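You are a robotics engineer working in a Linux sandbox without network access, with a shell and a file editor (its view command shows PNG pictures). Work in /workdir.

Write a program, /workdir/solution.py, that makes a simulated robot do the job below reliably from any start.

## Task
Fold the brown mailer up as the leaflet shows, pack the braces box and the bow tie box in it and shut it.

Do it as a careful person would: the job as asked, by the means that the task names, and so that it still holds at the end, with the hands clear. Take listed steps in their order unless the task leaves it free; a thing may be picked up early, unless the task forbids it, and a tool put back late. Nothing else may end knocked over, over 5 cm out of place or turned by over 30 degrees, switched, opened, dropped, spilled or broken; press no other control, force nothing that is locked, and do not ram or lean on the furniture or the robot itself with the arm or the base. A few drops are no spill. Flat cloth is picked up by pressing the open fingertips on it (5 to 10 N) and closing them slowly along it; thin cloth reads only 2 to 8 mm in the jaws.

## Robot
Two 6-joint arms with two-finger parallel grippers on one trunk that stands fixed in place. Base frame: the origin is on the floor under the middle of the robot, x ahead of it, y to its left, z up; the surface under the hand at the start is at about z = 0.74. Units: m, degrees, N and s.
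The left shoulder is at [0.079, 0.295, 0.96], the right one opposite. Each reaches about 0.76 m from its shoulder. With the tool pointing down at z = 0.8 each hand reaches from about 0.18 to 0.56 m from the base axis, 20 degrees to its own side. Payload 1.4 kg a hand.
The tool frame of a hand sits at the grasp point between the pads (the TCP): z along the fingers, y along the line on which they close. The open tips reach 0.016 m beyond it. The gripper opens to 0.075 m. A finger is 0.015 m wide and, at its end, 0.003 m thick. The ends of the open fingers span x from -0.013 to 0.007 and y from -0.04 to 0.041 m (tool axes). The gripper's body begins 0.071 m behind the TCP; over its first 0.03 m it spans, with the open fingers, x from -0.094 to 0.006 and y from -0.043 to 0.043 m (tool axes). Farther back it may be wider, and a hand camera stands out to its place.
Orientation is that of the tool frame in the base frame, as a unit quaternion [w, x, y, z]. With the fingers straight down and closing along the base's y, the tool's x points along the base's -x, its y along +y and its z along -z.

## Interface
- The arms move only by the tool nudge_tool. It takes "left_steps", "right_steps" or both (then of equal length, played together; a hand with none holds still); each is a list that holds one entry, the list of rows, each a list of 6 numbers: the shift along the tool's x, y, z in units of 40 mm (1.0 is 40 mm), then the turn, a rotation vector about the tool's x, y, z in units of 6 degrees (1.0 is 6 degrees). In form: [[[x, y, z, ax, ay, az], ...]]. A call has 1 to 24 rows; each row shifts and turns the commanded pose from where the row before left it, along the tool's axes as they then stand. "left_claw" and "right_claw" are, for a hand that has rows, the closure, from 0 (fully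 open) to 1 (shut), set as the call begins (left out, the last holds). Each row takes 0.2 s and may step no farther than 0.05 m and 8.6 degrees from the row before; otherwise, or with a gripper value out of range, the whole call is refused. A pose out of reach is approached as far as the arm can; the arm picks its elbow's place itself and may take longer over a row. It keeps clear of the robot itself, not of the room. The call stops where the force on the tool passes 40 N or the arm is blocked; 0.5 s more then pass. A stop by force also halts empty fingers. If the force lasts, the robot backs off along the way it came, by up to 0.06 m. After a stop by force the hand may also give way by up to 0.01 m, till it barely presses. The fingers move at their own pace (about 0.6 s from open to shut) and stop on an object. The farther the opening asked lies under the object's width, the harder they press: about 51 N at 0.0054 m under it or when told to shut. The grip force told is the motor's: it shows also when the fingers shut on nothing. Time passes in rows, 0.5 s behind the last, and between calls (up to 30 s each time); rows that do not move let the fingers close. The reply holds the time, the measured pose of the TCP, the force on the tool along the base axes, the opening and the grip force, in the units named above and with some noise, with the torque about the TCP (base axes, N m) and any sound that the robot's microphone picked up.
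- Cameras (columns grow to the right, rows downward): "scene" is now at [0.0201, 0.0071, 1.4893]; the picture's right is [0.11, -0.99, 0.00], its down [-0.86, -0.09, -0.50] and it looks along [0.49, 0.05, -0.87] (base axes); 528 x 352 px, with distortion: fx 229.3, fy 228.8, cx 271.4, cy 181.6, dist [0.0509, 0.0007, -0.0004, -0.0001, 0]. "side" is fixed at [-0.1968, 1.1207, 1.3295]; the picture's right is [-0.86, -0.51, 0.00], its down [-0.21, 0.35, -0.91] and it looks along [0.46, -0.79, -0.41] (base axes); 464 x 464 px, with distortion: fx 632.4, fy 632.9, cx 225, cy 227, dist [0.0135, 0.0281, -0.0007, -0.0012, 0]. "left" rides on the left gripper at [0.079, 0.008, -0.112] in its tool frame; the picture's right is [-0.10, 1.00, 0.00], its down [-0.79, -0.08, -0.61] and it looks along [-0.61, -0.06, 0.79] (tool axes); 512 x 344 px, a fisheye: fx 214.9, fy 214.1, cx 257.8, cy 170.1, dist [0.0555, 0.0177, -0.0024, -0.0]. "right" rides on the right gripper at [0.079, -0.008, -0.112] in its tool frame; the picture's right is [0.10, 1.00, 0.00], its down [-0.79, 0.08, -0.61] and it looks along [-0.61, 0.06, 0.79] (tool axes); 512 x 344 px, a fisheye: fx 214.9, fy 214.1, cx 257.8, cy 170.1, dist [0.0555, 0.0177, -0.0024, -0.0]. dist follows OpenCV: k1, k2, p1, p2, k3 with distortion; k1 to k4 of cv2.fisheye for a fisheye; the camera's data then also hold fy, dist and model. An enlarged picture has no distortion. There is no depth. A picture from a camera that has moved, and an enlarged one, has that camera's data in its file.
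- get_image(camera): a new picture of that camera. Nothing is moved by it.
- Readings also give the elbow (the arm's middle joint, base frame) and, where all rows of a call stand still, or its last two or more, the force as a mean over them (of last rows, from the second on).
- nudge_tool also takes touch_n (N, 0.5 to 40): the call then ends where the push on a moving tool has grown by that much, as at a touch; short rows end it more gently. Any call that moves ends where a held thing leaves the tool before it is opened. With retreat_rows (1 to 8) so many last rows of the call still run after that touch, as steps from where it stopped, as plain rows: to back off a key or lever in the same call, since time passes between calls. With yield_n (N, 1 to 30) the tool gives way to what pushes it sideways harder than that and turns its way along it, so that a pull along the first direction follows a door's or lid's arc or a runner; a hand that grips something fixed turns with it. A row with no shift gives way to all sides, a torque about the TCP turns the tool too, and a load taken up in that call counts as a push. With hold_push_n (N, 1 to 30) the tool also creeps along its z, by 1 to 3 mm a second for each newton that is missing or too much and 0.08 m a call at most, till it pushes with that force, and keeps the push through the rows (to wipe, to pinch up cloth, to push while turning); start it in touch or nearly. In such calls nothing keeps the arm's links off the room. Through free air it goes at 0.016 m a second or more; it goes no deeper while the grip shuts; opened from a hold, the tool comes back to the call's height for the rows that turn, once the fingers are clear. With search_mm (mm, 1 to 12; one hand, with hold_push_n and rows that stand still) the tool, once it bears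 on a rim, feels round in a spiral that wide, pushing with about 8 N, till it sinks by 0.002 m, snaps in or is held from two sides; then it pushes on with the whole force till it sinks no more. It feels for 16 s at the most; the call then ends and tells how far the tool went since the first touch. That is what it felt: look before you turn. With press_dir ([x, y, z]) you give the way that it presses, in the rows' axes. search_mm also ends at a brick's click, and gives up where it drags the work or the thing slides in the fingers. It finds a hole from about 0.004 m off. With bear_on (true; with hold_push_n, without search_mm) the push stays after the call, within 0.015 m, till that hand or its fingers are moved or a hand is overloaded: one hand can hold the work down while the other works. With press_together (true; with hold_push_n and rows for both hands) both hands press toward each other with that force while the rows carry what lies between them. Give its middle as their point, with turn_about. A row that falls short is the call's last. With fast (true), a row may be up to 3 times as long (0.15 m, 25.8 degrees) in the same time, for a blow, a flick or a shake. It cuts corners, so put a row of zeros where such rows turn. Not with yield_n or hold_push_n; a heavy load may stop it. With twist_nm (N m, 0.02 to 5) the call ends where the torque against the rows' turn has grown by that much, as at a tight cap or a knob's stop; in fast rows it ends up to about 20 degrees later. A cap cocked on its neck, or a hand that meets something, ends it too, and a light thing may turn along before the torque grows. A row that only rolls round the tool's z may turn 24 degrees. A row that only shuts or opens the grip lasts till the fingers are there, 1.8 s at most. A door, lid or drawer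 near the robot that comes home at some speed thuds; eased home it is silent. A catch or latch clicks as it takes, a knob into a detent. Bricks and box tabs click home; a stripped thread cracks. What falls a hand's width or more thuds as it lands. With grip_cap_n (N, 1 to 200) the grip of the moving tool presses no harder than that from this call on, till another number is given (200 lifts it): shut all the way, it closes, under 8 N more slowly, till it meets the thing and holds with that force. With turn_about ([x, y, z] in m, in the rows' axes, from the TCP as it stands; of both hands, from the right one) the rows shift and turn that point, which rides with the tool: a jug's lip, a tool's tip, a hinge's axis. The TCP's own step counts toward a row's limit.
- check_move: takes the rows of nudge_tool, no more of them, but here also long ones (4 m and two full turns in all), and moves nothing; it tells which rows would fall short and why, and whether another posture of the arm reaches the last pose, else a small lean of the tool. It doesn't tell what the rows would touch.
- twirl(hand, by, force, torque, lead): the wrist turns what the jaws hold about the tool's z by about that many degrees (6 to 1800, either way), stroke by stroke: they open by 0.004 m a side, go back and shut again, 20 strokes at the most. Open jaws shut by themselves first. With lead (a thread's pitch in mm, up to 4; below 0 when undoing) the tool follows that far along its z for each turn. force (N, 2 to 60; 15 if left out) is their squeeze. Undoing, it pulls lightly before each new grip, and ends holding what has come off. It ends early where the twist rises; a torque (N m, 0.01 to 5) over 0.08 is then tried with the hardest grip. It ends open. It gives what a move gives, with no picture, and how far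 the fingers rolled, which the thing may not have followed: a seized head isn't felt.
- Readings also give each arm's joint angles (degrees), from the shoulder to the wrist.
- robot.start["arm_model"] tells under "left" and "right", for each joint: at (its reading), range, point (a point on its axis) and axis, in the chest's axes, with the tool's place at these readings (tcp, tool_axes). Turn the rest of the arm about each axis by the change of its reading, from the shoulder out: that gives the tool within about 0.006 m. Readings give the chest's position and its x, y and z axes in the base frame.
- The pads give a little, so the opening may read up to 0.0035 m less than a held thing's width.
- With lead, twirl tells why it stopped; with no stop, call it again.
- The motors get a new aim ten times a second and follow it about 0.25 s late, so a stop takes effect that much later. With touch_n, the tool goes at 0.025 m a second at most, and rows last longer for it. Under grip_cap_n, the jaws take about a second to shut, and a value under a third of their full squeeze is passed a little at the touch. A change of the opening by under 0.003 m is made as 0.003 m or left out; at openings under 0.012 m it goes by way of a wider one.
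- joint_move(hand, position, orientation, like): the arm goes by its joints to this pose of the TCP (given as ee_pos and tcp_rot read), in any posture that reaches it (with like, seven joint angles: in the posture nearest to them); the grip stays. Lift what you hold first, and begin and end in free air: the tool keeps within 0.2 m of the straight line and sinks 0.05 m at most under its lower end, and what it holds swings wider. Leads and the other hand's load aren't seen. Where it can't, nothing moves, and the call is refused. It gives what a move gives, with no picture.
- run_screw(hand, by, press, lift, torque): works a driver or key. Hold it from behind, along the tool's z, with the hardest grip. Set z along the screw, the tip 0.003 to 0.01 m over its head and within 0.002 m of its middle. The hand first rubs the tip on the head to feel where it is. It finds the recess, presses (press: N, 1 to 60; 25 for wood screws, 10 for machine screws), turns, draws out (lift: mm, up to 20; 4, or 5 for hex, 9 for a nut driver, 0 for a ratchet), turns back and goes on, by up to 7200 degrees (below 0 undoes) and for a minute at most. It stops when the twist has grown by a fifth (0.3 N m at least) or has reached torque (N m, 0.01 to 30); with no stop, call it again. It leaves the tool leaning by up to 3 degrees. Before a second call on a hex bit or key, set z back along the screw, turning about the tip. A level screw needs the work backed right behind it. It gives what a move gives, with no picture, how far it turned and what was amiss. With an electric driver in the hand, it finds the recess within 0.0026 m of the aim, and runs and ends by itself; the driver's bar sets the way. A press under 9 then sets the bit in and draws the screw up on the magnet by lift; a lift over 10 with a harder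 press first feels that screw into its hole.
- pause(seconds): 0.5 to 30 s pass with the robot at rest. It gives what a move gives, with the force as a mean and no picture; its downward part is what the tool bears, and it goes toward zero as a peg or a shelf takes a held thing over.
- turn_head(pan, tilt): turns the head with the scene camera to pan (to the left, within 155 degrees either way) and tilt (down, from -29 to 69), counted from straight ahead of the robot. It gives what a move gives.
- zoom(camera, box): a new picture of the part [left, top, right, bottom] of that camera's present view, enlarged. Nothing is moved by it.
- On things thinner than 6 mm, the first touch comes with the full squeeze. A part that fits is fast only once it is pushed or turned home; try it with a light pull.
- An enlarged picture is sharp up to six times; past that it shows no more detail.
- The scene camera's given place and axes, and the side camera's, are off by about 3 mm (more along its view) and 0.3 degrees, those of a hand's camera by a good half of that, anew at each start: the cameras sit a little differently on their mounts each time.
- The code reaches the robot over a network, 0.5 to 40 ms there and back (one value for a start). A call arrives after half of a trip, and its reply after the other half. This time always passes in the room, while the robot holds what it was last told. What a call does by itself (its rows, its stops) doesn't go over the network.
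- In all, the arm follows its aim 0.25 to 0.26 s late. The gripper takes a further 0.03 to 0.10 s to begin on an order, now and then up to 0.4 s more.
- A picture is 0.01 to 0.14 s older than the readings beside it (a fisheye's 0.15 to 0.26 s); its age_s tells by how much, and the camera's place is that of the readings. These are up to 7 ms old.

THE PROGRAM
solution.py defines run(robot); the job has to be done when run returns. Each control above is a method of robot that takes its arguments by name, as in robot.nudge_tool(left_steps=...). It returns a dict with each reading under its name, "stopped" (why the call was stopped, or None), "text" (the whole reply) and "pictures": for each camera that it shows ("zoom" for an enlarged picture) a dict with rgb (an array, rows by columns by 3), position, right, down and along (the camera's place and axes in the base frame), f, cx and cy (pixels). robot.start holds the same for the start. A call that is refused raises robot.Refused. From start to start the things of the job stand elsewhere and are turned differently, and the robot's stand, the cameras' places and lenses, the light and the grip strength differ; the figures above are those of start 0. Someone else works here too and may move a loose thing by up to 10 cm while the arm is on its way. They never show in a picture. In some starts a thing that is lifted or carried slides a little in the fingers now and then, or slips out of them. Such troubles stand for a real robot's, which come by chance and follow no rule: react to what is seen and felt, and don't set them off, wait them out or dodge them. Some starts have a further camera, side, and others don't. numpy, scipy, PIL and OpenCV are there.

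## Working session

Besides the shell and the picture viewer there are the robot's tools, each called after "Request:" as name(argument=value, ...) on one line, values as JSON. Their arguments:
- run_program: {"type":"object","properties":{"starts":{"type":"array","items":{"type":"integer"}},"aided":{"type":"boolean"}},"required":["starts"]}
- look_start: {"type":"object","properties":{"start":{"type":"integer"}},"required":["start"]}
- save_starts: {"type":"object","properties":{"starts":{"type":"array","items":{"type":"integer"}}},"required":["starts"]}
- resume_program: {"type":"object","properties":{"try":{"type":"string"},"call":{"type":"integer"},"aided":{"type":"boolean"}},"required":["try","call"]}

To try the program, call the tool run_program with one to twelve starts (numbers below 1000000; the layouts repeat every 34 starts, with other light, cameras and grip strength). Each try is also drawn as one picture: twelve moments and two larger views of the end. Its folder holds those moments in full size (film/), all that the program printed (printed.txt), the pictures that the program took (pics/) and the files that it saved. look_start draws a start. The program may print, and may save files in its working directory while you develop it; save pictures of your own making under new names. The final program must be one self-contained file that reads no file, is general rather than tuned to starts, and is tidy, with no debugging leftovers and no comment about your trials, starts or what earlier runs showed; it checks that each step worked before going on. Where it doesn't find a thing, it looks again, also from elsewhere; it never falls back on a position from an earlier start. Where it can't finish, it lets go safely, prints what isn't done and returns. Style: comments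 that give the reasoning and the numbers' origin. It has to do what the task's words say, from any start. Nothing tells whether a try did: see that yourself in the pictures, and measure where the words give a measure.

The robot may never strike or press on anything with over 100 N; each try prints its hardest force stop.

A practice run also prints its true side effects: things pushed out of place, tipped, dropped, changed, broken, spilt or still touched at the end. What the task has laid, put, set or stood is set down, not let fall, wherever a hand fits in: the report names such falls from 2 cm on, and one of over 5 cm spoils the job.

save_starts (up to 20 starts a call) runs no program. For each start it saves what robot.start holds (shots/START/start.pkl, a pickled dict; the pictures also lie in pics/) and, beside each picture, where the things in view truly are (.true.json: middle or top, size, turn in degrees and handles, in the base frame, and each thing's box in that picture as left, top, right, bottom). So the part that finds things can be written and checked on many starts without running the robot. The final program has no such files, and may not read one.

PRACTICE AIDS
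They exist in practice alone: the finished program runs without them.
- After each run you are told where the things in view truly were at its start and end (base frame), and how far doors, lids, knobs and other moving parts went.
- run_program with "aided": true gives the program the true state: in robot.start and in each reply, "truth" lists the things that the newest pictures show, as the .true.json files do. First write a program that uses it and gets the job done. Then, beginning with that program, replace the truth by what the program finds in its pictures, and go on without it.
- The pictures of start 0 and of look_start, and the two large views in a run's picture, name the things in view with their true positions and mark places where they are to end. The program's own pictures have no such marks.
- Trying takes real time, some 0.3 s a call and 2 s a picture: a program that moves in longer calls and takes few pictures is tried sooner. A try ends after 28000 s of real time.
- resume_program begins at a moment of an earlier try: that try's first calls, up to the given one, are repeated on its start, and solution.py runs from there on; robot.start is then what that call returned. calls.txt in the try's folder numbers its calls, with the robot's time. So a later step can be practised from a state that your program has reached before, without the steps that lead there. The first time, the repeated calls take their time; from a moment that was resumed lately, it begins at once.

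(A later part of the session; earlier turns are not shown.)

Request:
run_program(starts=[35,37,38,43,44,53,34,36,39,40], aided=true)

```text
start 35: the program ran to its end; ended at 960 s after 616 calls; force stops 0; side effects: none; picture: runs/101_start35/film.png
truly, at the start (base frame, m): brown mailer middle [0.502, -0.087, 0.741], turned 58.0 degrees; braces box middle [0.561, -0.458, 0.749], turned 61.0 degrees; brown mailer inside top [0.499, -0.084, 0.743], turned 58.0 degrees; bow tie box middle [0.417, 0.412, 0.749], turned -70.0 degrees; brown mailer left back ear middle [0.369, -0.139, 0.741], turned to 0.0 degrees (shut 90.0, open 0.0); brown mailer left inner wall middle [0.401, -0.249, 0.741], turned to 0.0 degrees (shut 90.0, open 0.0); brown mailer left wall top middle [0.419, -0.221, 0.741], turned to 0.0 degrees (shut 90.0, open 0.0); brown mailer left outer wall middle [0.437, -0.192, 0.741], turned to -0.0 degrees (shut 90.0, open 0.0); brown mailer left lid wing middle [0.3, -0.084, 0.741], turned to 0.0 degrees (shut 90.0, open 0.0); brown mailer back wall middle [0.428, -0.041, 0.741], turned to -0.0 degrees (shut 90.0, open 0.0); brown mailer left front ear middle [0.514, -0.229, 0.741], turned to -0.0 degrees (shut 90.0, open 0.0); brown mailer lid middle [0.356, 0.004, 0.741], turned to -0.0 degrees (shut 90.0, open 0.0); brown mailer tuck flap middle [0.286, 0.047, 0.741], turned to -0.0 degrees (shut 90.0, open 0.0); brown mailer front wall middle [0.576, -0.132, 0.741], turned to 0.0 degrees (shut 90.0, open 0.0); brown mailer right back ear middle [0.49, 0.056, 0.741], turned to 0.0 degrees (shut 90.0, open 0.0); brown mailer right lid wing middle [0.41, 0.093, 0.741], turned to 0.0 degrees (shut 90.0, open 0.0)
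truly, at the end (base frame, m): brown mailer middle [0.375, 0.001, 0.741], turned -94.0 degrees; braces box middle [0.374, -0.001, 0.752], turned 86.0 degrees; brown mailer inside top [0.379, 0.0, 0.743], turned -94.0 degrees; bow tie box middle [0.374, 0.003, 0.77], turned -94.0 degrees; brown mailer left wall top middle [0.382, 0.091, 0.802], turned to 93.8 degrees (shut 90.0, open 0.0); brown mailer left front ear middle [0.35, 0.093, 0.771], turned to 89.5 degrees (shut 90.0, open 0.0); brown mailer left outer wall middle [0.382, 0.094, 0.772], turned to 89.6 degrees (shut 90.0, open 0.0); brown mailer right wall top middle [0.369, -0.089, 0.803], turned to 88.3 degrees (shut 90.0, open 0.0); brown mailer left inner wall middle [0.381, 0.087, 0.772], turned to 85.5 degrees (shut 90.0, open 0.0); brown mailer left lid wing middle [0.381, 0.081, 0.778], turned to 93.1 degrees (shut 90.0, open 0.0); brown mailer left back ear middle [0.412, 0.088, 0.77], turned to 89.5 degrees (shut 90.0, open 0.0); brown mailer right outer wall middle [0.369, -0.093, 0.772], turned to 89.5 degrees (shut 90.0, open 0.0); brown mailer right front ear middle [0.337, -0.087, 0.771], turned to 89.5 degrees (shut 90.0, open 0.0); brown mailer right inner wall middle [0.37, -0.086, 0.773], turned to 91.1 degrees (shut 90.0, open 0.0); brown mailer right lid wing middle [0.371, -0.08, 0.778], turned to 93.2 degrees (shut 90.0, open 0.0); brown mailer right back ear middle [0.4, -0.091, 0.77], turned to 89.5 degrees (shut 90.0, open 0.0)
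truly, parts that move: brown mailer left back ear turns from 90 (shut) to 0 (open) degrees: 0 at the start, -50.4 to 141.7 on the way, 89.5 at the end; brown mailer left inner wall turns from 90 (shut) to 0 (open) degrees: 0 at the start, 0 to 109.9 on the way, 85.5 at the end; brown mailer left wall top turns from 90 (shut) to 0 (open) degrees: 0 at the start, -0.2 to 98.6 on the way, 93.8 at the end; brown mailer left outer wall turns from 90 (shut) to 0 (open) degrees: -0 at the start, -0 to 90.4 on the way, 89.6 at the end; brown mailer left lid wing turns from 90 (shut) to 0 (open) degrees: 0 at the start, 0 to 157.4 on the way, 93.1 at the end; brown mailer back wall turns from 90 (shut) to 0 (open) degrees: -0 at the start, -0.2 to 154.4 on the way, 91.2 at the end; brown mailer left front ear turns from 90 (shut) to 0 (open) degrees: -0 at the start, -5.2 to 147.6 on the way, 89.5 at the end; brown mailer lid turns from 90 (shut) to 0 (open) degrees: -0 at the start, -74.4 to 91.2 on the way, 91.2 at the end

start 37: the program ran to its end; ended at 944 s after 614 calls; force stops 0; side effects: none; picture: runs/101_start37/film.png
truly, at the start (base frame, m): brown mailer middle [0.405, 0.004, 0.741], turned -142.0 degrees; braces box middle [0.326, -0.359, 0.749], turned 177.0 degrees; brown mailer inside top [0.408, 0.001, 0.743], turned -142.0 degrees; bow tie box middle [0.437, 0.364, 0.749], turned 86.0 degrees; brown mailer front wall middle [0.352, 0.072, 0.741], turned to 0.0 degrees (shut 90.0, open 0.0); brown mailer right front ear middle [0.262, 0.001, 0.741], turned to -0.0 degrees (shut 90.0, open 0.0); brown mailer left front ear middle [0.443, 0.142, 0.741], turned to -0.0 degrees (shut 90.0, open 0.0); brown mailer right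 inner wall middle [0.255, -0.114, 0.741], turned to 0.0 degrees (shut 90.0, open 0.0); brown mailer right outer wall middle [0.307, -0.072, 0.741], turned to -0.0 degrees (shut 90.0, open 0.0); brown mailer right wall top middle [0.281, -0.093, 0.741], turned to 0.0 degrees (shut 90.0, open 0.0); brown mailer left outer wall middle [0.503, 0.08, 0.741], turned to -0.0 degrees (shut 90.0, open 0.0); brown mailer right back ear middle [0.367, -0.134, 0.741], turned to 0.0 degrees (shut 90.0, open 0.0); brown mailer left wall top middle [0.53, 0.101, 0.741], turned to 0.0 degrees (shut 90.0, open 0.0); brown mailer right lid wing middle [0.429, -0.197, 0.741], turned to 0.0 degrees (shut 90.0, open 0.0); brown mailer back wall middle [0.459, -0.065, 0.741], turned to -0.0 degrees (shut 90.0, open 0.0); brown mailer left inner wall middle [0.556, 0.122, 0.741], turned to 0.0 degrees (shut 90.0, open 0.0)
truly, at the end (base frame, m): brown mailer middle [0.374, 0.005, 0.741], turned -89.0 degrees; braces box middle [0.371, 0.008, 0.752], turned -89.0 degrees; brown mailer inside top [0.378, 0.005, 0.743], turned -89.0 degrees; bow tie box middle [0.373, 0.005, 0.77], turned -89.0 degrees; brown mailer left wall top middle [0.373, 0.095, 0.803], turned to 90.0 degrees (shut 90.0, open 0.0); brown mailer right wall top middle [0.375, -0.085, 0.803], turned to 81.7 degrees (shut 90.0, open 0.0); brown mailer left front ear middle [0.341, 0.095, 0.771], turned to 89.5 degrees (shut 90.0, open 0.0); brown mailer left outer wall middle [0.373, 0.099, 0.772], turned to 89.5 degrees (shut 90.0, open 0.0); brown mailer right front ear middle [0.343, -0.085, 0.771], turned to 89.5 degrees (shut 90.0, open 0.0); brown mailer right outer wall middle [0.375, -0.088, 0.772], turned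 to 89.6 degrees (shut 90.0, open 0.0); brown mailer left inner wall middle [0.373, 0.092, 0.773], turned to 89.3 degrees (shut 90.0, open 0.0); brown mailer left lid wing middle [0.373, 0.086, 0.778], turned to 92.8 degrees (shut 90.0, open 0.0); brown mailer left back ear middle [0.404, 0.096, 0.77], turned to 89.5 degrees (shut 90.0, open 0.0); brown mailer right inner wall middle [0.374, -0.081, 0.773], turned to 97.5 degrees (shut 90.0, open 0.0); brown mailer right lid wing middle [0.375, -0.075, 0.778], turned to 93.2 degrees (shut 90.0, open 0.0); brown mailer right back ear middle [0.405, -0.085, 0.77], turned to 89.5 degrees (shut 90.0, open 0.0)
truly, parts that move: brown mailer front wall turns from 90 (shut) to 0 (open) degrees: 0 at the start, 0 to 145.9 on the way, 89.2 at the end; brown mailer right front ear turns from 90 (shut) to 0 (open) degrees: -0 at the start, -26 to 150.6 on the way, 89.5 at the end; brown mailer left front ear turns from 90 (shut) to 0 (open) degrees: -0 at the start, -18.4 to 146.7 on the way, 89.5 at the end; brown mailer right inner wall turns from 90 (shut) to 0 (open) degrees: 0 at the start, -2.2 to 109.7 on the way, 97.5 at the end; brown mailer right outer wall turns from 90 (shut) to 0 (open) degrees: -0 at the start, -0.2 to 90.4 on the way, 89.6 at the end; brown mailer right wall top turns from 90 (shut) to 0 (open) degrees: 0 at the start, 0 to 98.2 on the way, 81.7 at the end; brown mailer left outer wall turns from 90 (shut) to 0 (open) degrees: -0 at the start, -0.1 to 90.4 on the way, 89.5 at the end; brown mailer right back ear turns from 90 (shut) to 0 (open) degrees: 0 at the start, -49.5 to 138 on the way, 89.5 at the end

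start 38: the program ran to its end; ended at 965 s after 627 calls; force stops 0; side effects: none; picture: runs/101_start38/film.png
truly, at the start (base frame, m): brown mailer middle [0.361, 0.025, 0.741], turned 43.0 degrees; braces box middle [0.407, -0.316, 0.749], turned 21.0 degrees; brown mailer inside top [0.358, 0.028, 0.743], turned 43.0 degrees; bow tie box middle [0.456, 0.374, 0.749], turned 10.0 degrees; brown mailer left front ear middle [0.334, -0.116, 0.741], turned to -0.0 degrees (shut 90.0, open 0.0); brown mailer left outer wall middle [0.27, -0.059, 0.741], turned to -0.0 degrees (shut 90.0, open 0.0); brown mailer left wall top middle [0.245, -0.082, 0.741], turned to 0.0 degrees (shut 90.0, open 0.0); brown mailer left inner wall middle [0.22, -0.104, 0.741], turned to 0.0 degrees (shut 90.0, open 0.0); brown mailer front wall middle [0.42, -0.039, 0.741], turned to 0.0 degrees (shut 90.0, open 0.0); brown mailer left back ear middle [0.219, 0.011, 0.741], turned to 0.0 degrees (shut 90.0, open 0.0); brown mailer lid middle [0.245, 0.152, 0.741], turned to -0.0 degrees (shut 90.0, open 0.0); brown mailer back wall middle [0.302, 0.089, 0.741], turned to -0.0 degrees (shut 90.0, open 0.0); brown mailer right lid wing middle [0.321, 0.223, 0.741], turned to 0.0 degrees (shut 90.0, open 0.0); brown mailer right back ear middle [0.388, 0.166, 0.741], turned to 0.0 degrees (shut 90.0, open 0.0); brown mailer tuck flap middle [0.189, 0.212, 0.741], turned to -0.0 degrees (shut 90.0, open 0.0); brown mailer left lid wing middle [0.167, 0.082, 0.741], turned to 0.0 degrees (shut 90.0, open 0.0)
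truly, at the end (base frame, m): brown mailer middle [0.372, 0.0, 0.741], turned -90.0 degrees; braces box middle [0.372, -0.003, 0.752], turned 90.0 degrees; brown mailer inside top [0.376, 0.0, 0.743], turned -90.0 degrees; bow tie box middle [0.374, 0.002, 0.77], turned -90.0 degrees; brown mailer left wall top middle [0.372, 0.091, 0.802], turned to 90.8 degrees (shut 90.0, open 0.0); brown mailer right wall top middle [0.372, -0.09, 0.803], turned to 87.3 degrees (shut 90.0, open 0.0); brown mailer left front ear middle [0.34, 0.09, 0.771], turned to 89.5 degrees (shut 90.0, open 0.0); brown mailer left outer wall middle [0.372, 0.094, 0.772], turned to 89.5 degrees (shut 90.0, open 0.0); brown mailer right front ear middle [0.34, -0.09, 0.771], turned to 89.5 degrees (shut 90.0, open 0.0); brown mailer right outer wall middle [0.372, -0.093, 0.772], turned to 89.6 degrees (shut 90.0, open 0.0); brown mailer left inner wall middle [0.372, 0.087, 0.772], turned to 88.5 degrees (shut 90.0, open 0.0); brown mailer left lid wing middle [0.373, 0.081, 0.778], turned to 93.0 degrees (shut 90.0, open 0.0); brown mailer right inner wall middle [0.372, -0.086, 0.773], turned to 92.0 degrees (shut 90.0, open 0.0); brown mailer left back ear middle [0.403, 0.09, 0.77], turned to 89.5 degrees (shut 90.0, open 0.0); brown mailer right lid wing middle [0.373, -0.08, 0.778], turned to 93.2 degrees (shut 90.0, open 0.0); brown mailer right back ear middle [0.403, -0.09, 0.77], turned to 89.5 degrees (shut 90.0, open 0.0)
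truly, parts that move: brown mailer left front ear turns from 90 (shut) to 0 (open) degrees: -0 at the start, -18.8 to 146.3 on the way, 89.5 at the end; brown mailer left outer wall turns from 90 (shut) to 0 (open) degrees: -0 at the start, -0 to 90.4 on the way, 89.5 at the end; brown mailer left wall top turns from 90 (shut) to 0 (open) degrees: 0 at the start, -0.1 to 99.5 on the way, 90.8 at the end; brown mailer left inner wall turns from 90 (shut) to 0 (open) degrees: 0 at the start, 0 to 96.3 on the way, 88.5 at the end; brown mailer front wall turns from 90 (shut) to 0 (open) degrees: 0 at the start, 0 to 146.1 on the way, 89.2 at the end; brown mailer left back ear turns from 90 (shut) to 0 (open) degrees: 0 at the start, -48 to 138.1 on the way, 89.5 at the end; brown mailer lid turns from 90 (shut) to 0 (open) degrees: -0 at the start, -75.7 to 91.2 on the way, 91.2 at the end; brown mailer back wall turns from 90 (shut) to 0 (open) degrees: -0 at the start, -0.2 to 153.8 on the way, 91.2 at the end

start 43: the program ran to its end; ended at 1053 s after 685 calls; force stops 1, the hardest at 40 N; side effects: none; picture: runs/101_start43/film.png
truly, at the start (base frame, m): brown mailer middle [0.349, 0.031, 0.741], turned 38.0 degrees; braces box middle [0.332, -0.346, 0.749], turned -149.0 degrees; brown mailer inside top [0.347, 0.034, 0.743], turned 38.0 degrees; bow tie box middle [0.368, 0.365, 0.749], turned -71.0 degrees; brown mailer left front ear middle [0.312, -0.107, 0.741], turned to -0.0 degrees (shut 90.0, open 0.0); brown mailer left outer wall middle [0.252, -0.045, 0.741], turned to -0.0 degrees (shut 90.0, open 0.0); brown mailer left wall top middle [0.225, -0.066, 0.741], turned to 0.0 degrees (shut 90.0, open 0.0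); brown mailer front wall middle [0.403, -0.037, 0.741], turned to 0.0 degrees (shut 90.0, open 0.0); brown mailer left inner wall middle [0.199, -0.087, 0.741], turned to 0.0 degrees (shut 90.0, open 0.0); brown mailer back wall middle [0.295, 0.1, 0.741], turned to -0.0 degrees (shut 90.0, open 0.0); brown mailer lid middle [0.242, 0.167, 0.741], turned to -0.0 degrees (shut 90.0, open 0.0); brown mailer left back ear middle [0.206, 0.027, 0.741], turned to 0.0 degrees (shut 90.0, open 0.0); brown mailer right back ear middle [0.386, 0.17, 0.741], turned to 0.0 degrees (shut 90.0, open 0.0); brown mailer right lid wing middle [0.324, 0.232, 0.741], turned to 0.0 degrees (shut 90.0, open 0.0); brown mailer tuck flap middle [0.192, 0.231, 0.741], turned to -0.0 degrees (shut 90.0, open 0.0); brown mailer left lid wing middle [0.16, 0.103, 0.741], turned to 0.0 degrees (shut 90.0, open 0.0)
truly, at the end (base frame, m): brown mailer middle [0.382, 0.002, 0.741], turned -91.0 degrees; braces box middle [0.379, 0.003, 0.752], turned -91.0 degrees; brown mailer inside top [0.386, 0.002, 0.743], turned -91.0 degrees; bow tie box middle [0.38, 0.0, 0.77], turned 90.0 degrees; brown mailer left wall top middle [0.383, 0.092, 0.802], turned to 93.8 degrees (shut 90.0, open 0.0); brown mailer right wall top middle [0.381, -0.088, 0.803], turned to 82.1 degrees (shut 90.0, open 0.0); brown mailer left front ear middle [0.351, 0.092, 0.771], turned to 89.5 degrees (shut 90.0, open 0.0); brown mailer left outer wall middle [0.383, 0.095, 0.772], turned to 89.6 degrees (shut 90.0, open 0.0); brown mailer right front ear middle [0.349, -0.088, 0.771], turned to 89.5 degrees (shut 90.0, open 0.0); brown mailer right outer wall middle [0.381, -0.092, 0.772], turned to 89.6 degrees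 (shut 90.0, open 0.0); brown mailer left inner wall middle [0.383, 0.088, 0.772], turned to 85.5 degrees (shut 90.0, open 0.0); brown mailer left lid wing middle [0.384, 0.082, 0.778], turned to 93.7 degrees (shut 90.0, open 0.0); brown mailer right inner wall middle [0.381, -0.085, 0.773], turned to 97.2 degrees (shut 90.0, open 0.0); brown mailer right lid wing middle [0.382, -0.079, 0.778], turned to 92.8 degrees (shut 90.0, open 0.0); brown mailer left back ear middle [0.414, 0.091, 0.77], turned to 89.5 degrees (shut 90.0, open 0.0); brown mailer right back ear middle [0.412, -0.089, 0.77], turned to 89.5 degrees (shut 90.0, open 0.0)
truly, parts that move: brown mailer left front ear turns from 90 (shut) to 0 (open) degrees: -0 at the start, -19 to 150.4 on the way, 89.5 at the end; brown mailer left outer wall turns from 90 (shut) to 0 (open) degrees: -0 at the start, -0 to 90.4 on the way, 89.6 at the end; brown mailer left wall top turns from 90 (shut) to 0 (open) degrees: 0 at the start, -0.1 to 99.4 on the way, 93.8 at the end; brown mailer front wall turns from 90 (shut) to 0 (open) degrees: 0 at the start, 0 to 146.2 on the way, 89.2 at the end; brown mailer left inner wall turns from 90 (shut) to 0 (open) degrees: 0 at the start, -0.1 to 101 on the way, 85.5 at the end; brown mailer back wall turns from 90 (shut) to 0 (open) degrees: -0 at the start, -0.3 to 153.8 on the way, 91.2 at the end; brown mailer lid turns from 90 (shut) to 0 (open) degrees: -0 at the start, -75.3 to 91.2 on the way, 91.2 at the end; brown mailer left back ear turns from 90 (shut) to 0 (open) degrees: 0 at the start, -47.8 to 138.6 on the way, 89.5 at the end

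start 44: the program ran to its end; ended at 987 s after 652 calls; force stops 1, the hardest at 40 N; side effects: none; picture: runs/101_start44/film.png
truly, at the start (base frame, m): brown mailer middle [0.464, 0.006, 0.741], turned -58.0 degrees; braces box middle [0.47, -0.401, 0.749], turned 28.0 degrees; brown mailer inside top [0.468, 0.008, 0.743], turned -58.0 degrees; bow tie box middle [0.655, 0.305, 0.749], turned 65.0 degrees; brown mailer left inner wall middle [0.363, 0.169, 0.741], turned to 0.0 degrees (shut 90.0, open 0.0); brown mailer left wall top middle [0.381, 0.14, 0.741], turned to 0.0 degrees (shut 90.0, open 0.0); brown mailer left outer wall middle [0.399, 0.112, 0.741], turned to -0.0 degrees (shut 90.0, open 0.0)
truly, at the end (base frame, m): brown mailer middle [0.371, 0.001, 0.741], turned -91.0 degrees; braces box middle [0.369, -0.001, 0.752], turned 90.0 degrees; brown mailer inside top [0.375, 0.001, 0.743], turned -91.0 degrees; bow tie box middle [0.369, -0.002, 0.77], turned -91.0 degrees; brown mailer left wall top middle [0.372, 0.091, 0.803], turned to 81.1 degrees (shut 90.0, open 0.0); brown mailer right wall top middle [0.37, -0.089, 0.803], turned to 87.5 degrees (shut 90.0, open 0.0); brown mailer left front ear middle [0.34, 0.092, 0.771], turned to 89.5 degrees (shut 90.0, open 0.0); brown mailer right front ear middle [0.338, -0.089, 0.771], turned to 89.5 degrees (shut 90.0, open 0.0); brown mailer left outer wall middle [0.372, 0.094, 0.772], turned to 89.6 degrees (shut 90.0, open 0.0); brown mailer right outer wall middle [0.369, -0.093, 0.772], turned to 89.5 degrees (shut 90.0, open 0.0); brown mailer left inner wall middle [0.372, 0.087, 0.774], turned to 98.1 degrees (shut 90.0, open 0.0); brown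 mailer right inner wall middle [0.37, -0.085, 0.773], turned to 91.9 degrees (shut 90.0, open 0.0); brown mailer left lid wing middle [0.373, 0.083, 0.778], turned to 90.8 degrees (shut 90.0, open 0.0); brown mailer right lid wing middle [0.37, -0.08, 0.778], turned to 93.0 degrees (shut 90.0, open 0.0); brown mailer right back ear middle [0.4, -0.09, 0.77], turned to 89.5 degrees (shut 90.0, open 0.0); brown mailer left back ear middle [0.403, 0.091, 0.77], turned to 89.5 degrees (shut 90.0, open 0.0)
truly, parts that move: brown mailer left inner wall turns from 90 (shut) to 0 (open) degrees: 0 at the start, 0 to 109.9 on the way, 98.1 at the end; brown mailer left wall top turns from 90 (shut) to 0 (open) degrees: 0 at the start, 0 to 99.1 on the way, 81.1 at the end; brown mailer left outer wall turns from 90 (shut) to 0 (open) degrees: -0 at the start, -0 to 90.4 on the way, 89.6 at the end; brown mailer left back ear turns from 90 (shut) to 0 (open) degrees: 0 at the start, -48.1 to 138.4 on the way, 89.5 at the end; brown mailer front wall turns from 90 (shut) to 0 (open) degrees: 0 at the start, -0.1 to 141.3 on the way, 89.2 at the end; brown mailer right front ear turns from 90 (shut) to 0 (open) degrees: -0 at the start, -13.5 to 147.3 on the way, 89.5 at the end; brown mailer left front ear turns from 90 (shut) to 0 (open) degrees: -0 at the start, -6.2 to 146.9 on the way, 89.5 at the end; brown mailer right outer wall turns from 90 (shut) to 0 (open) degrees: -0 at the start, -0.3 to 90.5 on the way, 89.5 at the end

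start 53: the program ran to its end; ended at 1019 s after 672 calls; force stops 2, the hardest at 40 N; side effects: none; picture: runs/101_start53/film.png
truly, at the start (base frame, m): brown mailer middle [0.353, 0.096, 0.741], turned 38.0 degrees; braces box middle [0.46, -0.17, 0.749], turned 164.0 degrees; brown mailer inside top [0.35, 0.099, 0.743], turned 38.0 degrees; bow tie box middle [0.495, 0.344, 0.749], turned 132.0 degrees; brown mailer left front ear middle [0.316, -0.043, 0.741], turned to -0.0 degrees (shut 90.0, open 0.0); brown mailer left wall top middle [0.229, -0.002, 0.741], turned to 0.0 degrees (shut 90.0, open 0.0); brown mailer left outer wall middle [0.256, 0.019, 0.741], turned to -0.0 degrees (shut 90.0, open 0.0); brown mailer left inner wall middle [0.203, -0.023, 0.741], turned to 0.0 degrees (shut 90.0, open 0.0); brown mailer left back ear middle [0.21, 0.092, 0.741], turned to 0.0 degrees (shut 90.0, open 0.0); brown mailer front wall middle [0.407, 0.028, 0.741], turned to 0.0 degrees (shut 90.0, open 0.0); brown mailer back wall middle [0.299, 0.164, 0.741], turned to -0.0 degrees (shut 90.0, open 0.0); brown mailer left lid wing middle [0.163, 0.167, 0.741], turned to 0.0 degrees (shut 90.0, open 0.0); brown mailer right front ear middle [0.496, 0.1, 0.741], turned to -0.0 degrees (shut 90.0, open 0.0); brown mailer lid middle [0.246, 0.231, 0.741], turned to -0.0 degrees (shut 90.0, open 0.0); brown mailer right outer wall middle [0.45, 0.173, 0.741], turned to -0.0 degrees (shut 90.0, open 0.0); brown mailer right lid wing middle [0.327, 0.296, 0.741], turned to 0.0 degrees (shut 90.0, open 0.0)
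truly, at the end (base frame, m): brown mailer middle [0.373, 0.01, 0.741], turned -92.0 degrees; braces box middle [0.372, 0.007, 0.752], turned -93.0 degrees; brown mailer inside top [0.377, 0.01, 0.743], turned -92.0 degrees; bow tie box middle [0.373, 0.015, 0.77], turned 88.0 degrees; brown mailer left wall top middle [0.377, 0.1, 0.803], turned to 89.1 degrees (shut 90.0, open 0.0); brown mailer left front ear middle [0.345, 0.101, 0.771], turned to 89.5 degrees (shut 90.0, open 0.0); brown mailer right wall top middle [0.369, -0.08, 0.803], turned to 89.0 degrees (shut 90.0, open 0.0); brown mailer left outer wall middle [0.377, 0.103, 0.772], turned to 89.5 degrees (shut 90.0, open 0.0); brown mailer left inner wall middle [0.376, 0.096, 0.773], turned to 90.3 degrees (shut 90.0, open 0.0); brown mailer left lid wing middle [0.377, 0.091, 0.778], turned to 93.0 degrees (shut 90.0, open 0.0); brown mailer right outer wall middle [0.369, -0.083, 0.772], turned to 89.5 degrees (shut 90.0, open 0.0); brown mailer left back ear middle [0.407, 0.099, 0.77], turned to 89.5 degrees (shut 90.0, open 0.0); brown mailer right front ear middle [0.337, -0.079, 0.771], turned to 89.5 degrees (shut 90.0, open 0.0); brown mailer right inner wall middle [0.37, -0.076, 0.773], turned to 90.3 degrees (shut 90.0, open 0.0); brown mailer right lid wing middle [0.37, -0.07, 0.778], turned to 94.0 degrees (shut 90.0, open 0.0); brown mailer right back ear middle [0.4, -0.081, 0.77], turned to 89.5 degrees (shut 90.0, open 0.0)
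truly, parts that move: brown mailer left front ear turns from 90 (shut) to 0 (open) degrees: -0 at the start, -18.9 to 146.5 on the way, 89.5 at the end; brown mailer left wall top turns from 90 (shut) to 0 (open) degrees: 0 at the start, -0.1 to 98.4 on the way, 89.1 at the end; brown mailer left outer wall turns from 90 (shut) to 0 (open) degrees: -0 at the start, -0 to 90.4 on the way, 89.5 at the end; brown mailer left inner wall turns from 90 (shut) to 0 (open) degrees: 0 at the start, 0 to 110 on the way, 90.3 at the end; brown mailer left back ear turns from 90 (shut) to 0 (open) degrees: 0 at the start, -47.7 to 140.9 on the way, 89.5 at the end; brown mailer front wall turns from 90 (shut) to 0 (open) degrees: 0 at the start, 0 to 146.2 on the way, 89.2 at the end; brown mailer back wall turns from 90 (shut) to 0 (open) degrees: -0 at the start, -0.2 to 153.7 on the way, 91.2 at the end; brown mailer left lid wing turns from 90 (shut) to 0 (open) degrees: 0 at the start, 0 to 157.5 on the way, 93 at the end

start 34: the program ran to its end; ended at 1019 s after 679 calls; force stops 0; side effects: none; picture: runs/101_start34/film.png
truly, at the start (base frame, m): brown mailer middle [0.463, 0.097, 0.741], turned -152.0 degrees; braces box middle [0.426, -0.341, 0.749], turned 78.0 degrees; brown mailer inside top [0.465, 0.094, 0.743], turned -152.0 degrees; bow tie box middle [0.434, 0.474, 0.749], turned 112.0 degrees; brown mailer right front ear middle [0.321, 0.119, 0.741], turned to -0.0 degrees (shut 90.0, open 0.0); brown mailer front wall middle [0.422, 0.174, 0.741], turned to 0.0 degrees (shut 90.0, open 0.0); brown mailer right outer wall middle [0.353, 0.039, 0.741], turned to -0.0 degrees (shut 90.0, open 0.0); brown mailer right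 wall top middle [0.323, 0.024, 0.741], turned to 0.0 degrees (shut 90.0, open 0.0); brown mailer right inner wall middle [0.294, 0.008, 0.741], turned to 0.0 degrees (shut 90.0, open 0.0); brown mailer right back ear middle [0.401, -0.032, 0.741], turned to 0.0 degrees (shut 90.0, open 0.0); brown mailer left front ear middle [0.524, 0.227, 0.741], turned to -0.0 degrees (shut 90.0, open 0.0); brown mailer back wall middle [0.503, 0.02, 0.741], turned to -0.0 degrees (shut 90.0, open 0.0); brown mailer left outer wall middle [0.572, 0.155, 0.741], turned to -0.0 degrees (shut 90.0, open 0.0); brown mailer left wall top middle [0.602, 0.171, 0.741], turned to 0.0 degrees (shut 90.0, open 0.0); brown mailer right lid wing middle [0.451, -0.104, 0.741], turned to 0.0 degrees (shut 90.0, open 0.0); brown mailer left back ear middle [0.604, 0.075, 0.741], turned to 0.0 degrees (shut 90.0, open 0.0)
truly, at the end (base frame, m): brown mailer middle [0.378, -0.006, 0.741], turned -93.0 degrees; braces box middle [0.375, -0.005, 0.752], turned 87.0 degrees; brown mailer inside top [0.382, -0.007, 0.743], turned -93.0 degrees; bow tie box middle [0.378, -0.004, 0.77], turned 87.0 degrees; brown mailer right wall top middle [0.373, -0.096, 0.803], turned to 88.4 degrees (shut 90.0, open 0.0); brown mailer left wall top middle [0.383, 0.084, 0.802], turned to 91.1 degrees (shut 90.0, open 0.0); brown mailer right outer wall middle [0.373, -0.1, 0.772], turned to 89.5 degrees (shut 90.0, open 0.0); brown mailer right front ear middle [0.341, -0.095, 0.771], turned to 89.5 degrees (shut 90.0, open 0.0); brown mailer right inner wall middle [0.373, -0.093, 0.773], turned to 90.9 degrees (shut 90.0, open 0.0); brown mailer right lid wing middle [0.374, -0.087, 0.778], turned to 93.1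 degrees (shut 90.0, open 0.0); brown mailer left front ear middle [0.351, 0.085, 0.771], turned to 89.5 degrees (shut 90.0, open 0.0); brown mailer right back ear middle [0.404, -0.098, 0.77], turned to 89.5 degrees (shut 90.0, open 0.0); brown mailer left outer wall middle [0.383, 0.087, 0.772], turned to 89.6 degrees (shut 90.0, open 0.0); brown mailer left inner wall middle [0.382, 0.08, 0.772], turned to 88.3 degrees (shut 90.0, open 0.0); brown mailer left lid wing middle [0.383, 0.074, 0.778], turned to 93.0 degrees (shut 90.0, open 0.0); brown mailer left back ear middle [0.413, 0.082, 0.77], turned to 89.5 degrees (shut 90.0, open 0.0)
truly, parts that move: brown mailer right front ear turns from 90 (shut) to 0 (open) degrees: -0 at the start, -21.7 to 148.2 on the way, 89.5 at the end; brown mailer front wall turns from 90 (shut) to 0 (open) degrees: 0 at the start, 0 to 144.4 on the way, 89.2 at the end; brown mailer right outer wall turns from 90 (shut) to 0 (open) degrees: -0 at the start, -0.3 to 90.4 on the way, 89.5 at the end; brown mailer right wall top turns from 90 (shut) to 0 (open) degrees: 0 at the start, 0 to 98.4 on the way, 88.4 at the end; brown mailer right inner wall turns from 90 (shut) to 0 (open) degrees: 0 at the start, -1.8 to 109 on the way, 90.9 at the end; brown mailer right back ear turns from 90 (shut) to 0 (open) degrees: 0 at the start, -51.2 to 137.6 on the way, 89.5 at the end; brown mailer left front ear turns from 90 (shut) to 0 (open) degrees: -0 at the start, -13.9 to 147 on the way, 89.5 at the end; brown mailer back wall turns from 90 (shut) to 0 (open) degrees: -0 at the start, -0.3 to 153.9 on the way, 91.2 at the end

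start 36: the program ran to its end; ended at 947 s after 616 calls; force stops 1, the hardest at 40 N; side effects: none; picture: runs/101_start36/film.png
truly, at the start (base frame, m): brown mailer middle [0.448, -0.141, 0.741], turned -82.0 degrees; braces box middle [0.497, -0.549, 0.749], turned -20.0 degrees; brown mailer inside top [0.452, -0.141, 0.743], turned -82.0 degrees; bow tie box middle [0.565, 0.263, 0.749], turned -151.0 degrees; brown mailer right inner wall middle [0.476, -0.33, 0.741], turned to 0.0 degrees (shut 90.0, open 0.0); brown mailer right front ear middle [0.38, -0.268, 0.741], turned to -0.0 degrees (shut 90.0, open 0.0); brown mailer right wall top middle [0.471, -0.298, 0.741], turned to 0.0 degrees (shut 90.0, open 0.0); brown mailer left inner wall middle [0.42, 0.048, 0.741], turned to 0.0 degrees (shut 90.0, open 0.0); brown mailer right outer wall middle [0.466, -0.264, 0.741], turned to -0.0 degrees (shut 90.0, open 0.0)
truly, at the end (base frame, m): brown mailer middle [0.374, 0.01, 0.741], turned -88.0 degrees; braces box middle [0.372, 0.008, 0.752], turned 91.0 degrees; brown mailer inside top [0.378, 0.01, 0.743], turned -88.0 degrees; bow tie box middle [0.372, 0.012, 0.77], turned 92.0 degrees; brown mailer left wall top middle [0.371, 0.101, 0.802], turned to 90.7 degrees (shut 90.0, open 0.0); brown mailer right wall top middle [0.376, -0.08, 0.803], turned to 81.5 degrees (shut 90.0, open 0.0); brown mailer left front ear middle [0.339, 0.1, 0.771], turned to 89.5 degrees (shut 90.0, open 0.0); brown mailer left outer wall middle [0.371, 0.104, 0.772], turned to 89.5 degrees (shut 90.0, open 0.0); brown mailer left inner wall middle [0.371, 0.097, 0.772], turned to 88.6 degrees (shut 90.0, open 0.0); brown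 mailer left lid wing middle [0.372, 0.091, 0.778], turned to 93.7 degrees (shut 90.0, open 0.0); brown mailer left back ear middle [0.402, 0.101, 0.77], turned to 89.5 degrees (shut 90.0, open 0.0); brown mailer right front ear middle [0.344, -0.081, 0.771], turned to 89.5 degrees (shut 90.0, open 0.0); brown mailer right outer wall middle [0.376, -0.083, 0.772], turned to 89.6 degrees (shut 90.0, open 0.0); brown mailer right inner wall middle [0.376, -0.076, 0.774], turned to 97.7 degrees (shut 90.0, open 0.0); brown mailer right lid wing middle [0.377, -0.071, 0.778], turned to 92.1 degrees (shut 90.0, open 0.0); brown mailer right back ear middle [0.407, -0.079, 0.77], turned to 89.5 degrees (shut 90.0, open 0.0)
truly, parts that move: brown mailer right inner wall turns from 90 (shut) to 0 (open) degrees: 0 at the start, -2.5 to 109.9 on the way, 97.7 at the end; brown mailer right front ear turns from 90 (shut) to 0 (open) degrees: -0 at the start, -26.2 to 151.9 on the way, 89.5 at the end; brown mailer right wall top turns from 90 (shut) to 0 (open) degrees: 0 at the start, 0 to 99.3 on the way, 81.5 at the end; brown mailer left inner wall turns from 90 (shut) to 0 (open) degrees: 0 at the start, 0 to 96.1 on the way, 88.6 at the end; brown mailer right outer wall turns from 90 (shut) to 0 (open) degrees: -0 at the start, -0.2 to 90.4 on the way, 89.6 at the end; brown mailer front wall turns from 90 (shut) to 0 (open) degrees: 0 at the start, 0 to 146.1 on the way, 89.2 at the end; brown mailer right back ear turns from 90 (shut) to 0 (open) degrees: 0 at the start, -49.9 to 142.8 on the way, 89.5 at the end; brown mailer back wall turns from 90 (shut) to 0 (open) degrees: -0 at the start, -0.3 to 153.5 on the way, 91.2 at the end

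start 39: the program ran to its end; ended at 938 s after 612 calls; force stops 1, the hardest at 40 N; side effects: none; picture: runs/101_start39/film.png
truly, at the start (base frame, m): brown mailer middle [0.463, -0.055, 0.741], turned -26.0 degrees; braces box middle [0.505, -0.284, 0.749], turned -154.0 degrees; brown mailer inside top [0.464, -0.051, 0.743], turned -26.0 degrees; bow tie box middle [0.333, 0.187, 0.749], turned 12.0 degrees; brown mailer left inner wall middle [0.29, 0.028, 0.741], turned to 0.0 degrees (shut 90.0, open 0.0); brown mailer left wall top middle [0.32, 0.013, 0.741], turned to 0.0 degrees (shut 90.0, open 0.0); brown mailer left outer wall middle [0.351, -0.001, 0.741], turned to -0.0 degrees (shut 90.0, open 0.0); brown mailer left back ear middle [0.396, 0.072, 0.741], turned to 0.0 degrees (shut 90.0, open 0.0); brown mailer left front ear middle [0.322, -0.082, 0.741], turned to -0.0 degrees (shut 90.0, open 0.0); brown mailer left lid wing middle [0.443, 0.147, 0.741], turned to 0.0 degrees (shut 90.0, open 0.0); brown mailer back wall middle [0.5, 0.024, 0.741], turned to -0.0 degrees (shut 90.0, open 0.0); brown mailer front wall middle [0.425, -0.133, 0.741], turned to 0.0 degrees (shut 90.0, open 0.0); brown mailer lid middle [0.537, 0.101, 0.741], turned to -0.0 degrees (shut 90.0, open 0.0); brown mailer tuck flap middle [0.572, 0.175, 0.741], turned to -0.0 degrees (shut 90.0, open 0.0); brown mailer right back ear middle [0.603, -0.027, 0.741], turned to 0.0 degrees (shut 90.0, open 0.0); brown mailer right outer wall middle [0.575, -0.108, 0.741], turned to -0.0 degrees (shut 90.0, open 0.0)
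truly, at the end (base frame, m): brown mailer middle [0.382, 0.0, 0.741], turned -90.0 degrees; braces box middle [0.381, -0.001, 0.752], turned -90.0 degrees; brown mailer inside top [0.386, 0.0, 0.743], turned -90.0 degrees; bow tie box middle [0.384, 0.001, 0.77], turned -91.0 degrees; brown mailer right wall top middle [0.381, -0.09, 0.803], turned to 82.8 degrees (shut 90.0, open 0.0); brown mailer left wall top middle [0.382, 0.09, 0.803], turned to 90.4 degrees (shut 90.0, open 0.0); brown mailer right front ear middle [0.349, -0.09, 0.771], turned to 89.5 degrees (shut 90.0, open 0.0); brown mailer right outer wall middle [0.381, -0.093, 0.772], turned to 89.6 degrees (shut 90.0, open 0.0); brown mailer left front ear middle [0.351, 0.091, 0.771], turned to 89.5 degrees (shut 90.0, open 0.0); brown mailer left outer wall middle [0.382, 0.094, 0.772], turned to 89.5 degrees (shut 90.0, open 0.0); brown mailer right inner wall middle [0.381, -0.086, 0.773], turned to 96.4 degrees (shut 90.0, open 0.0); brown mailer right lid wing middle [0.382, -0.081, 0.778], turned to 92.9 degrees (shut 90.0, open 0.0); brown mailer left inner wall middle [0.382, 0.087, 0.772], turned to 89.0 degrees (shut 90.0, open 0.0); brown mailer right back ear middle [0.412, -0.09, 0.77], turned to 89.5 degrees (shut 90.0, open 0.0); brown mailer left lid wing middle [0.383, 0.081, 0.778], turned to 93.9 degrees (shut 90.0, open 0.0); brown mailer left back ear middle [0.413, 0.09, 0.77], turned to 89.5 degrees (shut 90.0, open 0.0)
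truly, parts that move: brown mailer left inner wall turns from 90 (shut) to 0 (open) degrees: 0 at the start, 0 to 110 on the way, 89 at the end; brown mailer left wall top turns from 90 (shut) to 0 (open) degrees: 0 at the start, 0 to 98.5 on the way, 90.4 at the end; brown mailer left outer wall turns from 90 (shut) to 0 (open) degrees: -0 at the start, -0 to 90.4 on the way, 89.5 at the end; brown mailer left back ear turns from 90 (shut) to 0 (open) degrees: 0 at the start, -45.7 to 135.3 on the way, 89.5 at the end; brown mailer left front ear turns from 90 (shut) to 0 (open) degrees: -0 at the start, -19.2 to 146.8 on the way, 89.5 at the end; brown mailer left lid wing turns from 90 (shut) to 0 (open) degrees: 0 at the start, 0 to 158.9 on the way, 93.9 at the end; brown mailer back wall turns from 90 (shut) to 0 (open) degrees: -0 at the start, -0.3 to 153.1 on the way, 91.2 at the end; brown mailer front wall turns from 90 (shut) to 0 (open) degrees: 0 at the start, 0 to 146.1 on the way, 89.2 at the end

start 40: the program ran to its end; ended at 1022 s after 666 calls; force stops 1, the hardest at 40 N; side effects: none; picture: runs/101_start40/film.png
truly, at the start (base frame, m): brown mailer middle [0.435, -0.064, 0.741], turned 1.0 degrees; braces box middle [0.558, -0.385, 0.749], turned -9.0 degrees; brown mailer inside top [0.435, -0.06, 0.743], turned 1.0 degrees; bow tie box middle [0.379, 0.285, 0.749], turned 174.0 degrees; brown mailer left lid wing middle [0.326, 0.107, 0.741], turned to 0.0 degrees (shut 90.0, open 0.0); brown mailer left back ear middle [0.318, 0.019, 0.741], turned to 0.0 degrees (shut 90.0, open 0.0); brown mailer lid middle [0.43, 0.109, 0.741], turned to -0.0 degrees (shut 90.0, open 0.0); brown mailer back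 wall middle [0.432, 0.024, 0.741], turned to -0.0 degrees (shut 90.0, open 0.0); brown mailer left outer wall middle [0.311, -0.067, 0.741], turned to -0.0 degrees (shut 90.0, open 0.0); brown mailer left wall top middle [0.277, -0.068, 0.741], turned to -0.0 degrees (shut 90.0, open 0.0); brown mailer tuck flap middle [0.428, 0.191, 0.741], turned to -0.0 degrees (shut 90.0, open 0.0); brown mailer left inner wall middle [0.244, -0.068, 0.741], turned to -0.0 degrees (shut 90.0, open 0.0); brown mailer right lid wing middle [0.535, 0.112, 0.741], turned to 0.0 degrees (shut 90.0, open 0.0); brown mailer left front ear middle [0.322, -0.152, 0.741], turned to -0.0 degrees (shut 90.0, open 0.0); brown mailer right back ear middle [0.547, 0.025, 0.741], turned to 0.0 degrees (shut 90.0, open 0.0); brown mailer front wall middle [0.437, -0.15, 0.741], turned to 0.0 degrees (shut 90.0, open 0.0)
truly, at the end (base frame, m): brown mailer middle [0.37, -0.001, 0.741], turned -90.0 degrees; braces box middle [0.37, -0.004, 0.752], turned 90.0 degrees; brown mailer inside top [0.374, -0.001, 0.743], turned -90.0 degrees; bow tie box middle [0.371, -0.001, 0.77], turned 90.0 degrees; brown mailer right wall top middle [0.371, -0.091, 0.803], turned to 75.1 degrees (shut 90.0, open 0.0); brown mailer left wall top middle [0.369, 0.089, 0.803], turned to 83.7 degrees (shut 90.0, open 0.0); brown mailer right front ear middle [0.339, -0.092, 0.771], turned to 89.5 degrees (shut 90.0, open 0.0); brown mailer right outer wall middle [0.371, -0.095, 0.772], turned to 89.7 degrees (shut 90.0, open 0.0); brown mailer left front ear middle [0.337, 0.089, 0.771], turned to 89.5 degrees (shut 90.0, open 0.0); brown mailer left outer wall middle [0.369, 0.092, 0.772], turned to 89.6 degrees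 (shut 90.0, open 0.0); brown mailer right inner wall middle [0.371, -0.088, 0.774], turned to 104.0 degrees (shut 90.0, open 0.0); brown mailer right lid wing middle [0.371, -0.082, 0.778], turned to 93.9 degrees (shut 90.0, open 0.0); brown mailer left inner wall middle [0.369, 0.085, 0.773], turned to 95.6 degrees (shut 90.0, open 0.0); brown mailer right back ear middle [0.402, -0.091, 0.77], turned to 89.5 degrees (shut 90.0, open 0.0); brown mailer left lid wing middle [0.37, 0.08, 0.778], turned to 92.6 degrees (shut 90.0, open 0.0); brown mailer left back ear middle [0.4, 0.089, 0.77], turned to 89.5 degrees (shut 90.0, open 0.0)
truly, parts that move: brown mailer left lid wing turns from 90 (shut) to 0 (open) degrees: 0 at the start, 0 to 157.3 on the way, 92.6 at the end; brown mailer left back ear turns from 90 (shut) to 0 (open) degrees: 0 at the start, -46.8 to 140.8 on the way, 89.5 at the end; brown mailer lid turns from 90 (shut) to 0 (open) degrees: -0 at the start, -74.3 to 91.2 on the way, 91.2 at the end; brown mailer back wall turns from 90 (shut) to 0 (open) degrees: -0 at the start, -0.5 to 153.4 on the way, 91.2 at the end; brown mailer left outer wall turns from 90 (shut) to 0 (open) degrees: -0 at the start, -0 to 90.4 on the way, 89.6 at the end; brown mailer left wall top turns from 90 (shut) to 0 (open) degrees: -0 at the start, -0 to 98.6 on the way, 83.7 at the end; brown mailer tuck flap turns from 90 (shut) to 0 (open) degrees: -0 at the start, -0 to 143.6 on the way, 88.4 at the end; brown mailer left inner wall turns from 90 (shut) to 0 (open) degrees: -0 at the start, -0 to 109.2 on the way, 95.6 at the end
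```

```bash
cd /workdir; W=130 dev/S 101 'TROUBLE|  end|down False'
```

```text
[34] close call 679 t 1019  
  end [378,-6,0 y-93 t0] B=91 lid=91 tuck=88 rw=93 lw=93 F=89
[35] close call 616 t 960  
  end [375,1,0 y-94 t0] B=91 lid=91 tuck=88 rw=93 lw=93 F=89
[36] close call 616 t 947  
  end [374,10,0 y-88 t0] B=91 lid=91 tuck=88 rw=92 lw=94 F=89
[37] close call 614 t 944  
  end [374,5,0 y-89 t0] B=91 lid=91 tuck=88 rw=93 lw=93 F=89
[38] close call 627 t 965  
  end [372,0,0 y-90 t0] B=91 lid=91 tuck=88 rw=93 lw=93 F=89
[39] close call 612 t 938  
  end [382,0,0 y-90 t0] B=91 lid=91 tuck=88 rw=93 lw=94 F=89
[40] close call 666 t 1022  
  end [370,-1,0 y-90 t0] B=91 lid=91 tuck=88 rw=94 lw=93 F=89
[43] close call 685 t 1053  
  end [382,2,0 y-91 t0] B=91 lid=91 tuck=88 rw=93 lw=94 F=89
[44] close call 652 t 987  
  end [371,1,0 y-91 t0] B=91 lid=91 tuck=88 rw=93 lw=91 F=89
[53] close call 672 t 1019  
  end [373,10,0 y-92 t0] B=91 lid=91 tuck=88 rw=94 lw=93 F=89
```

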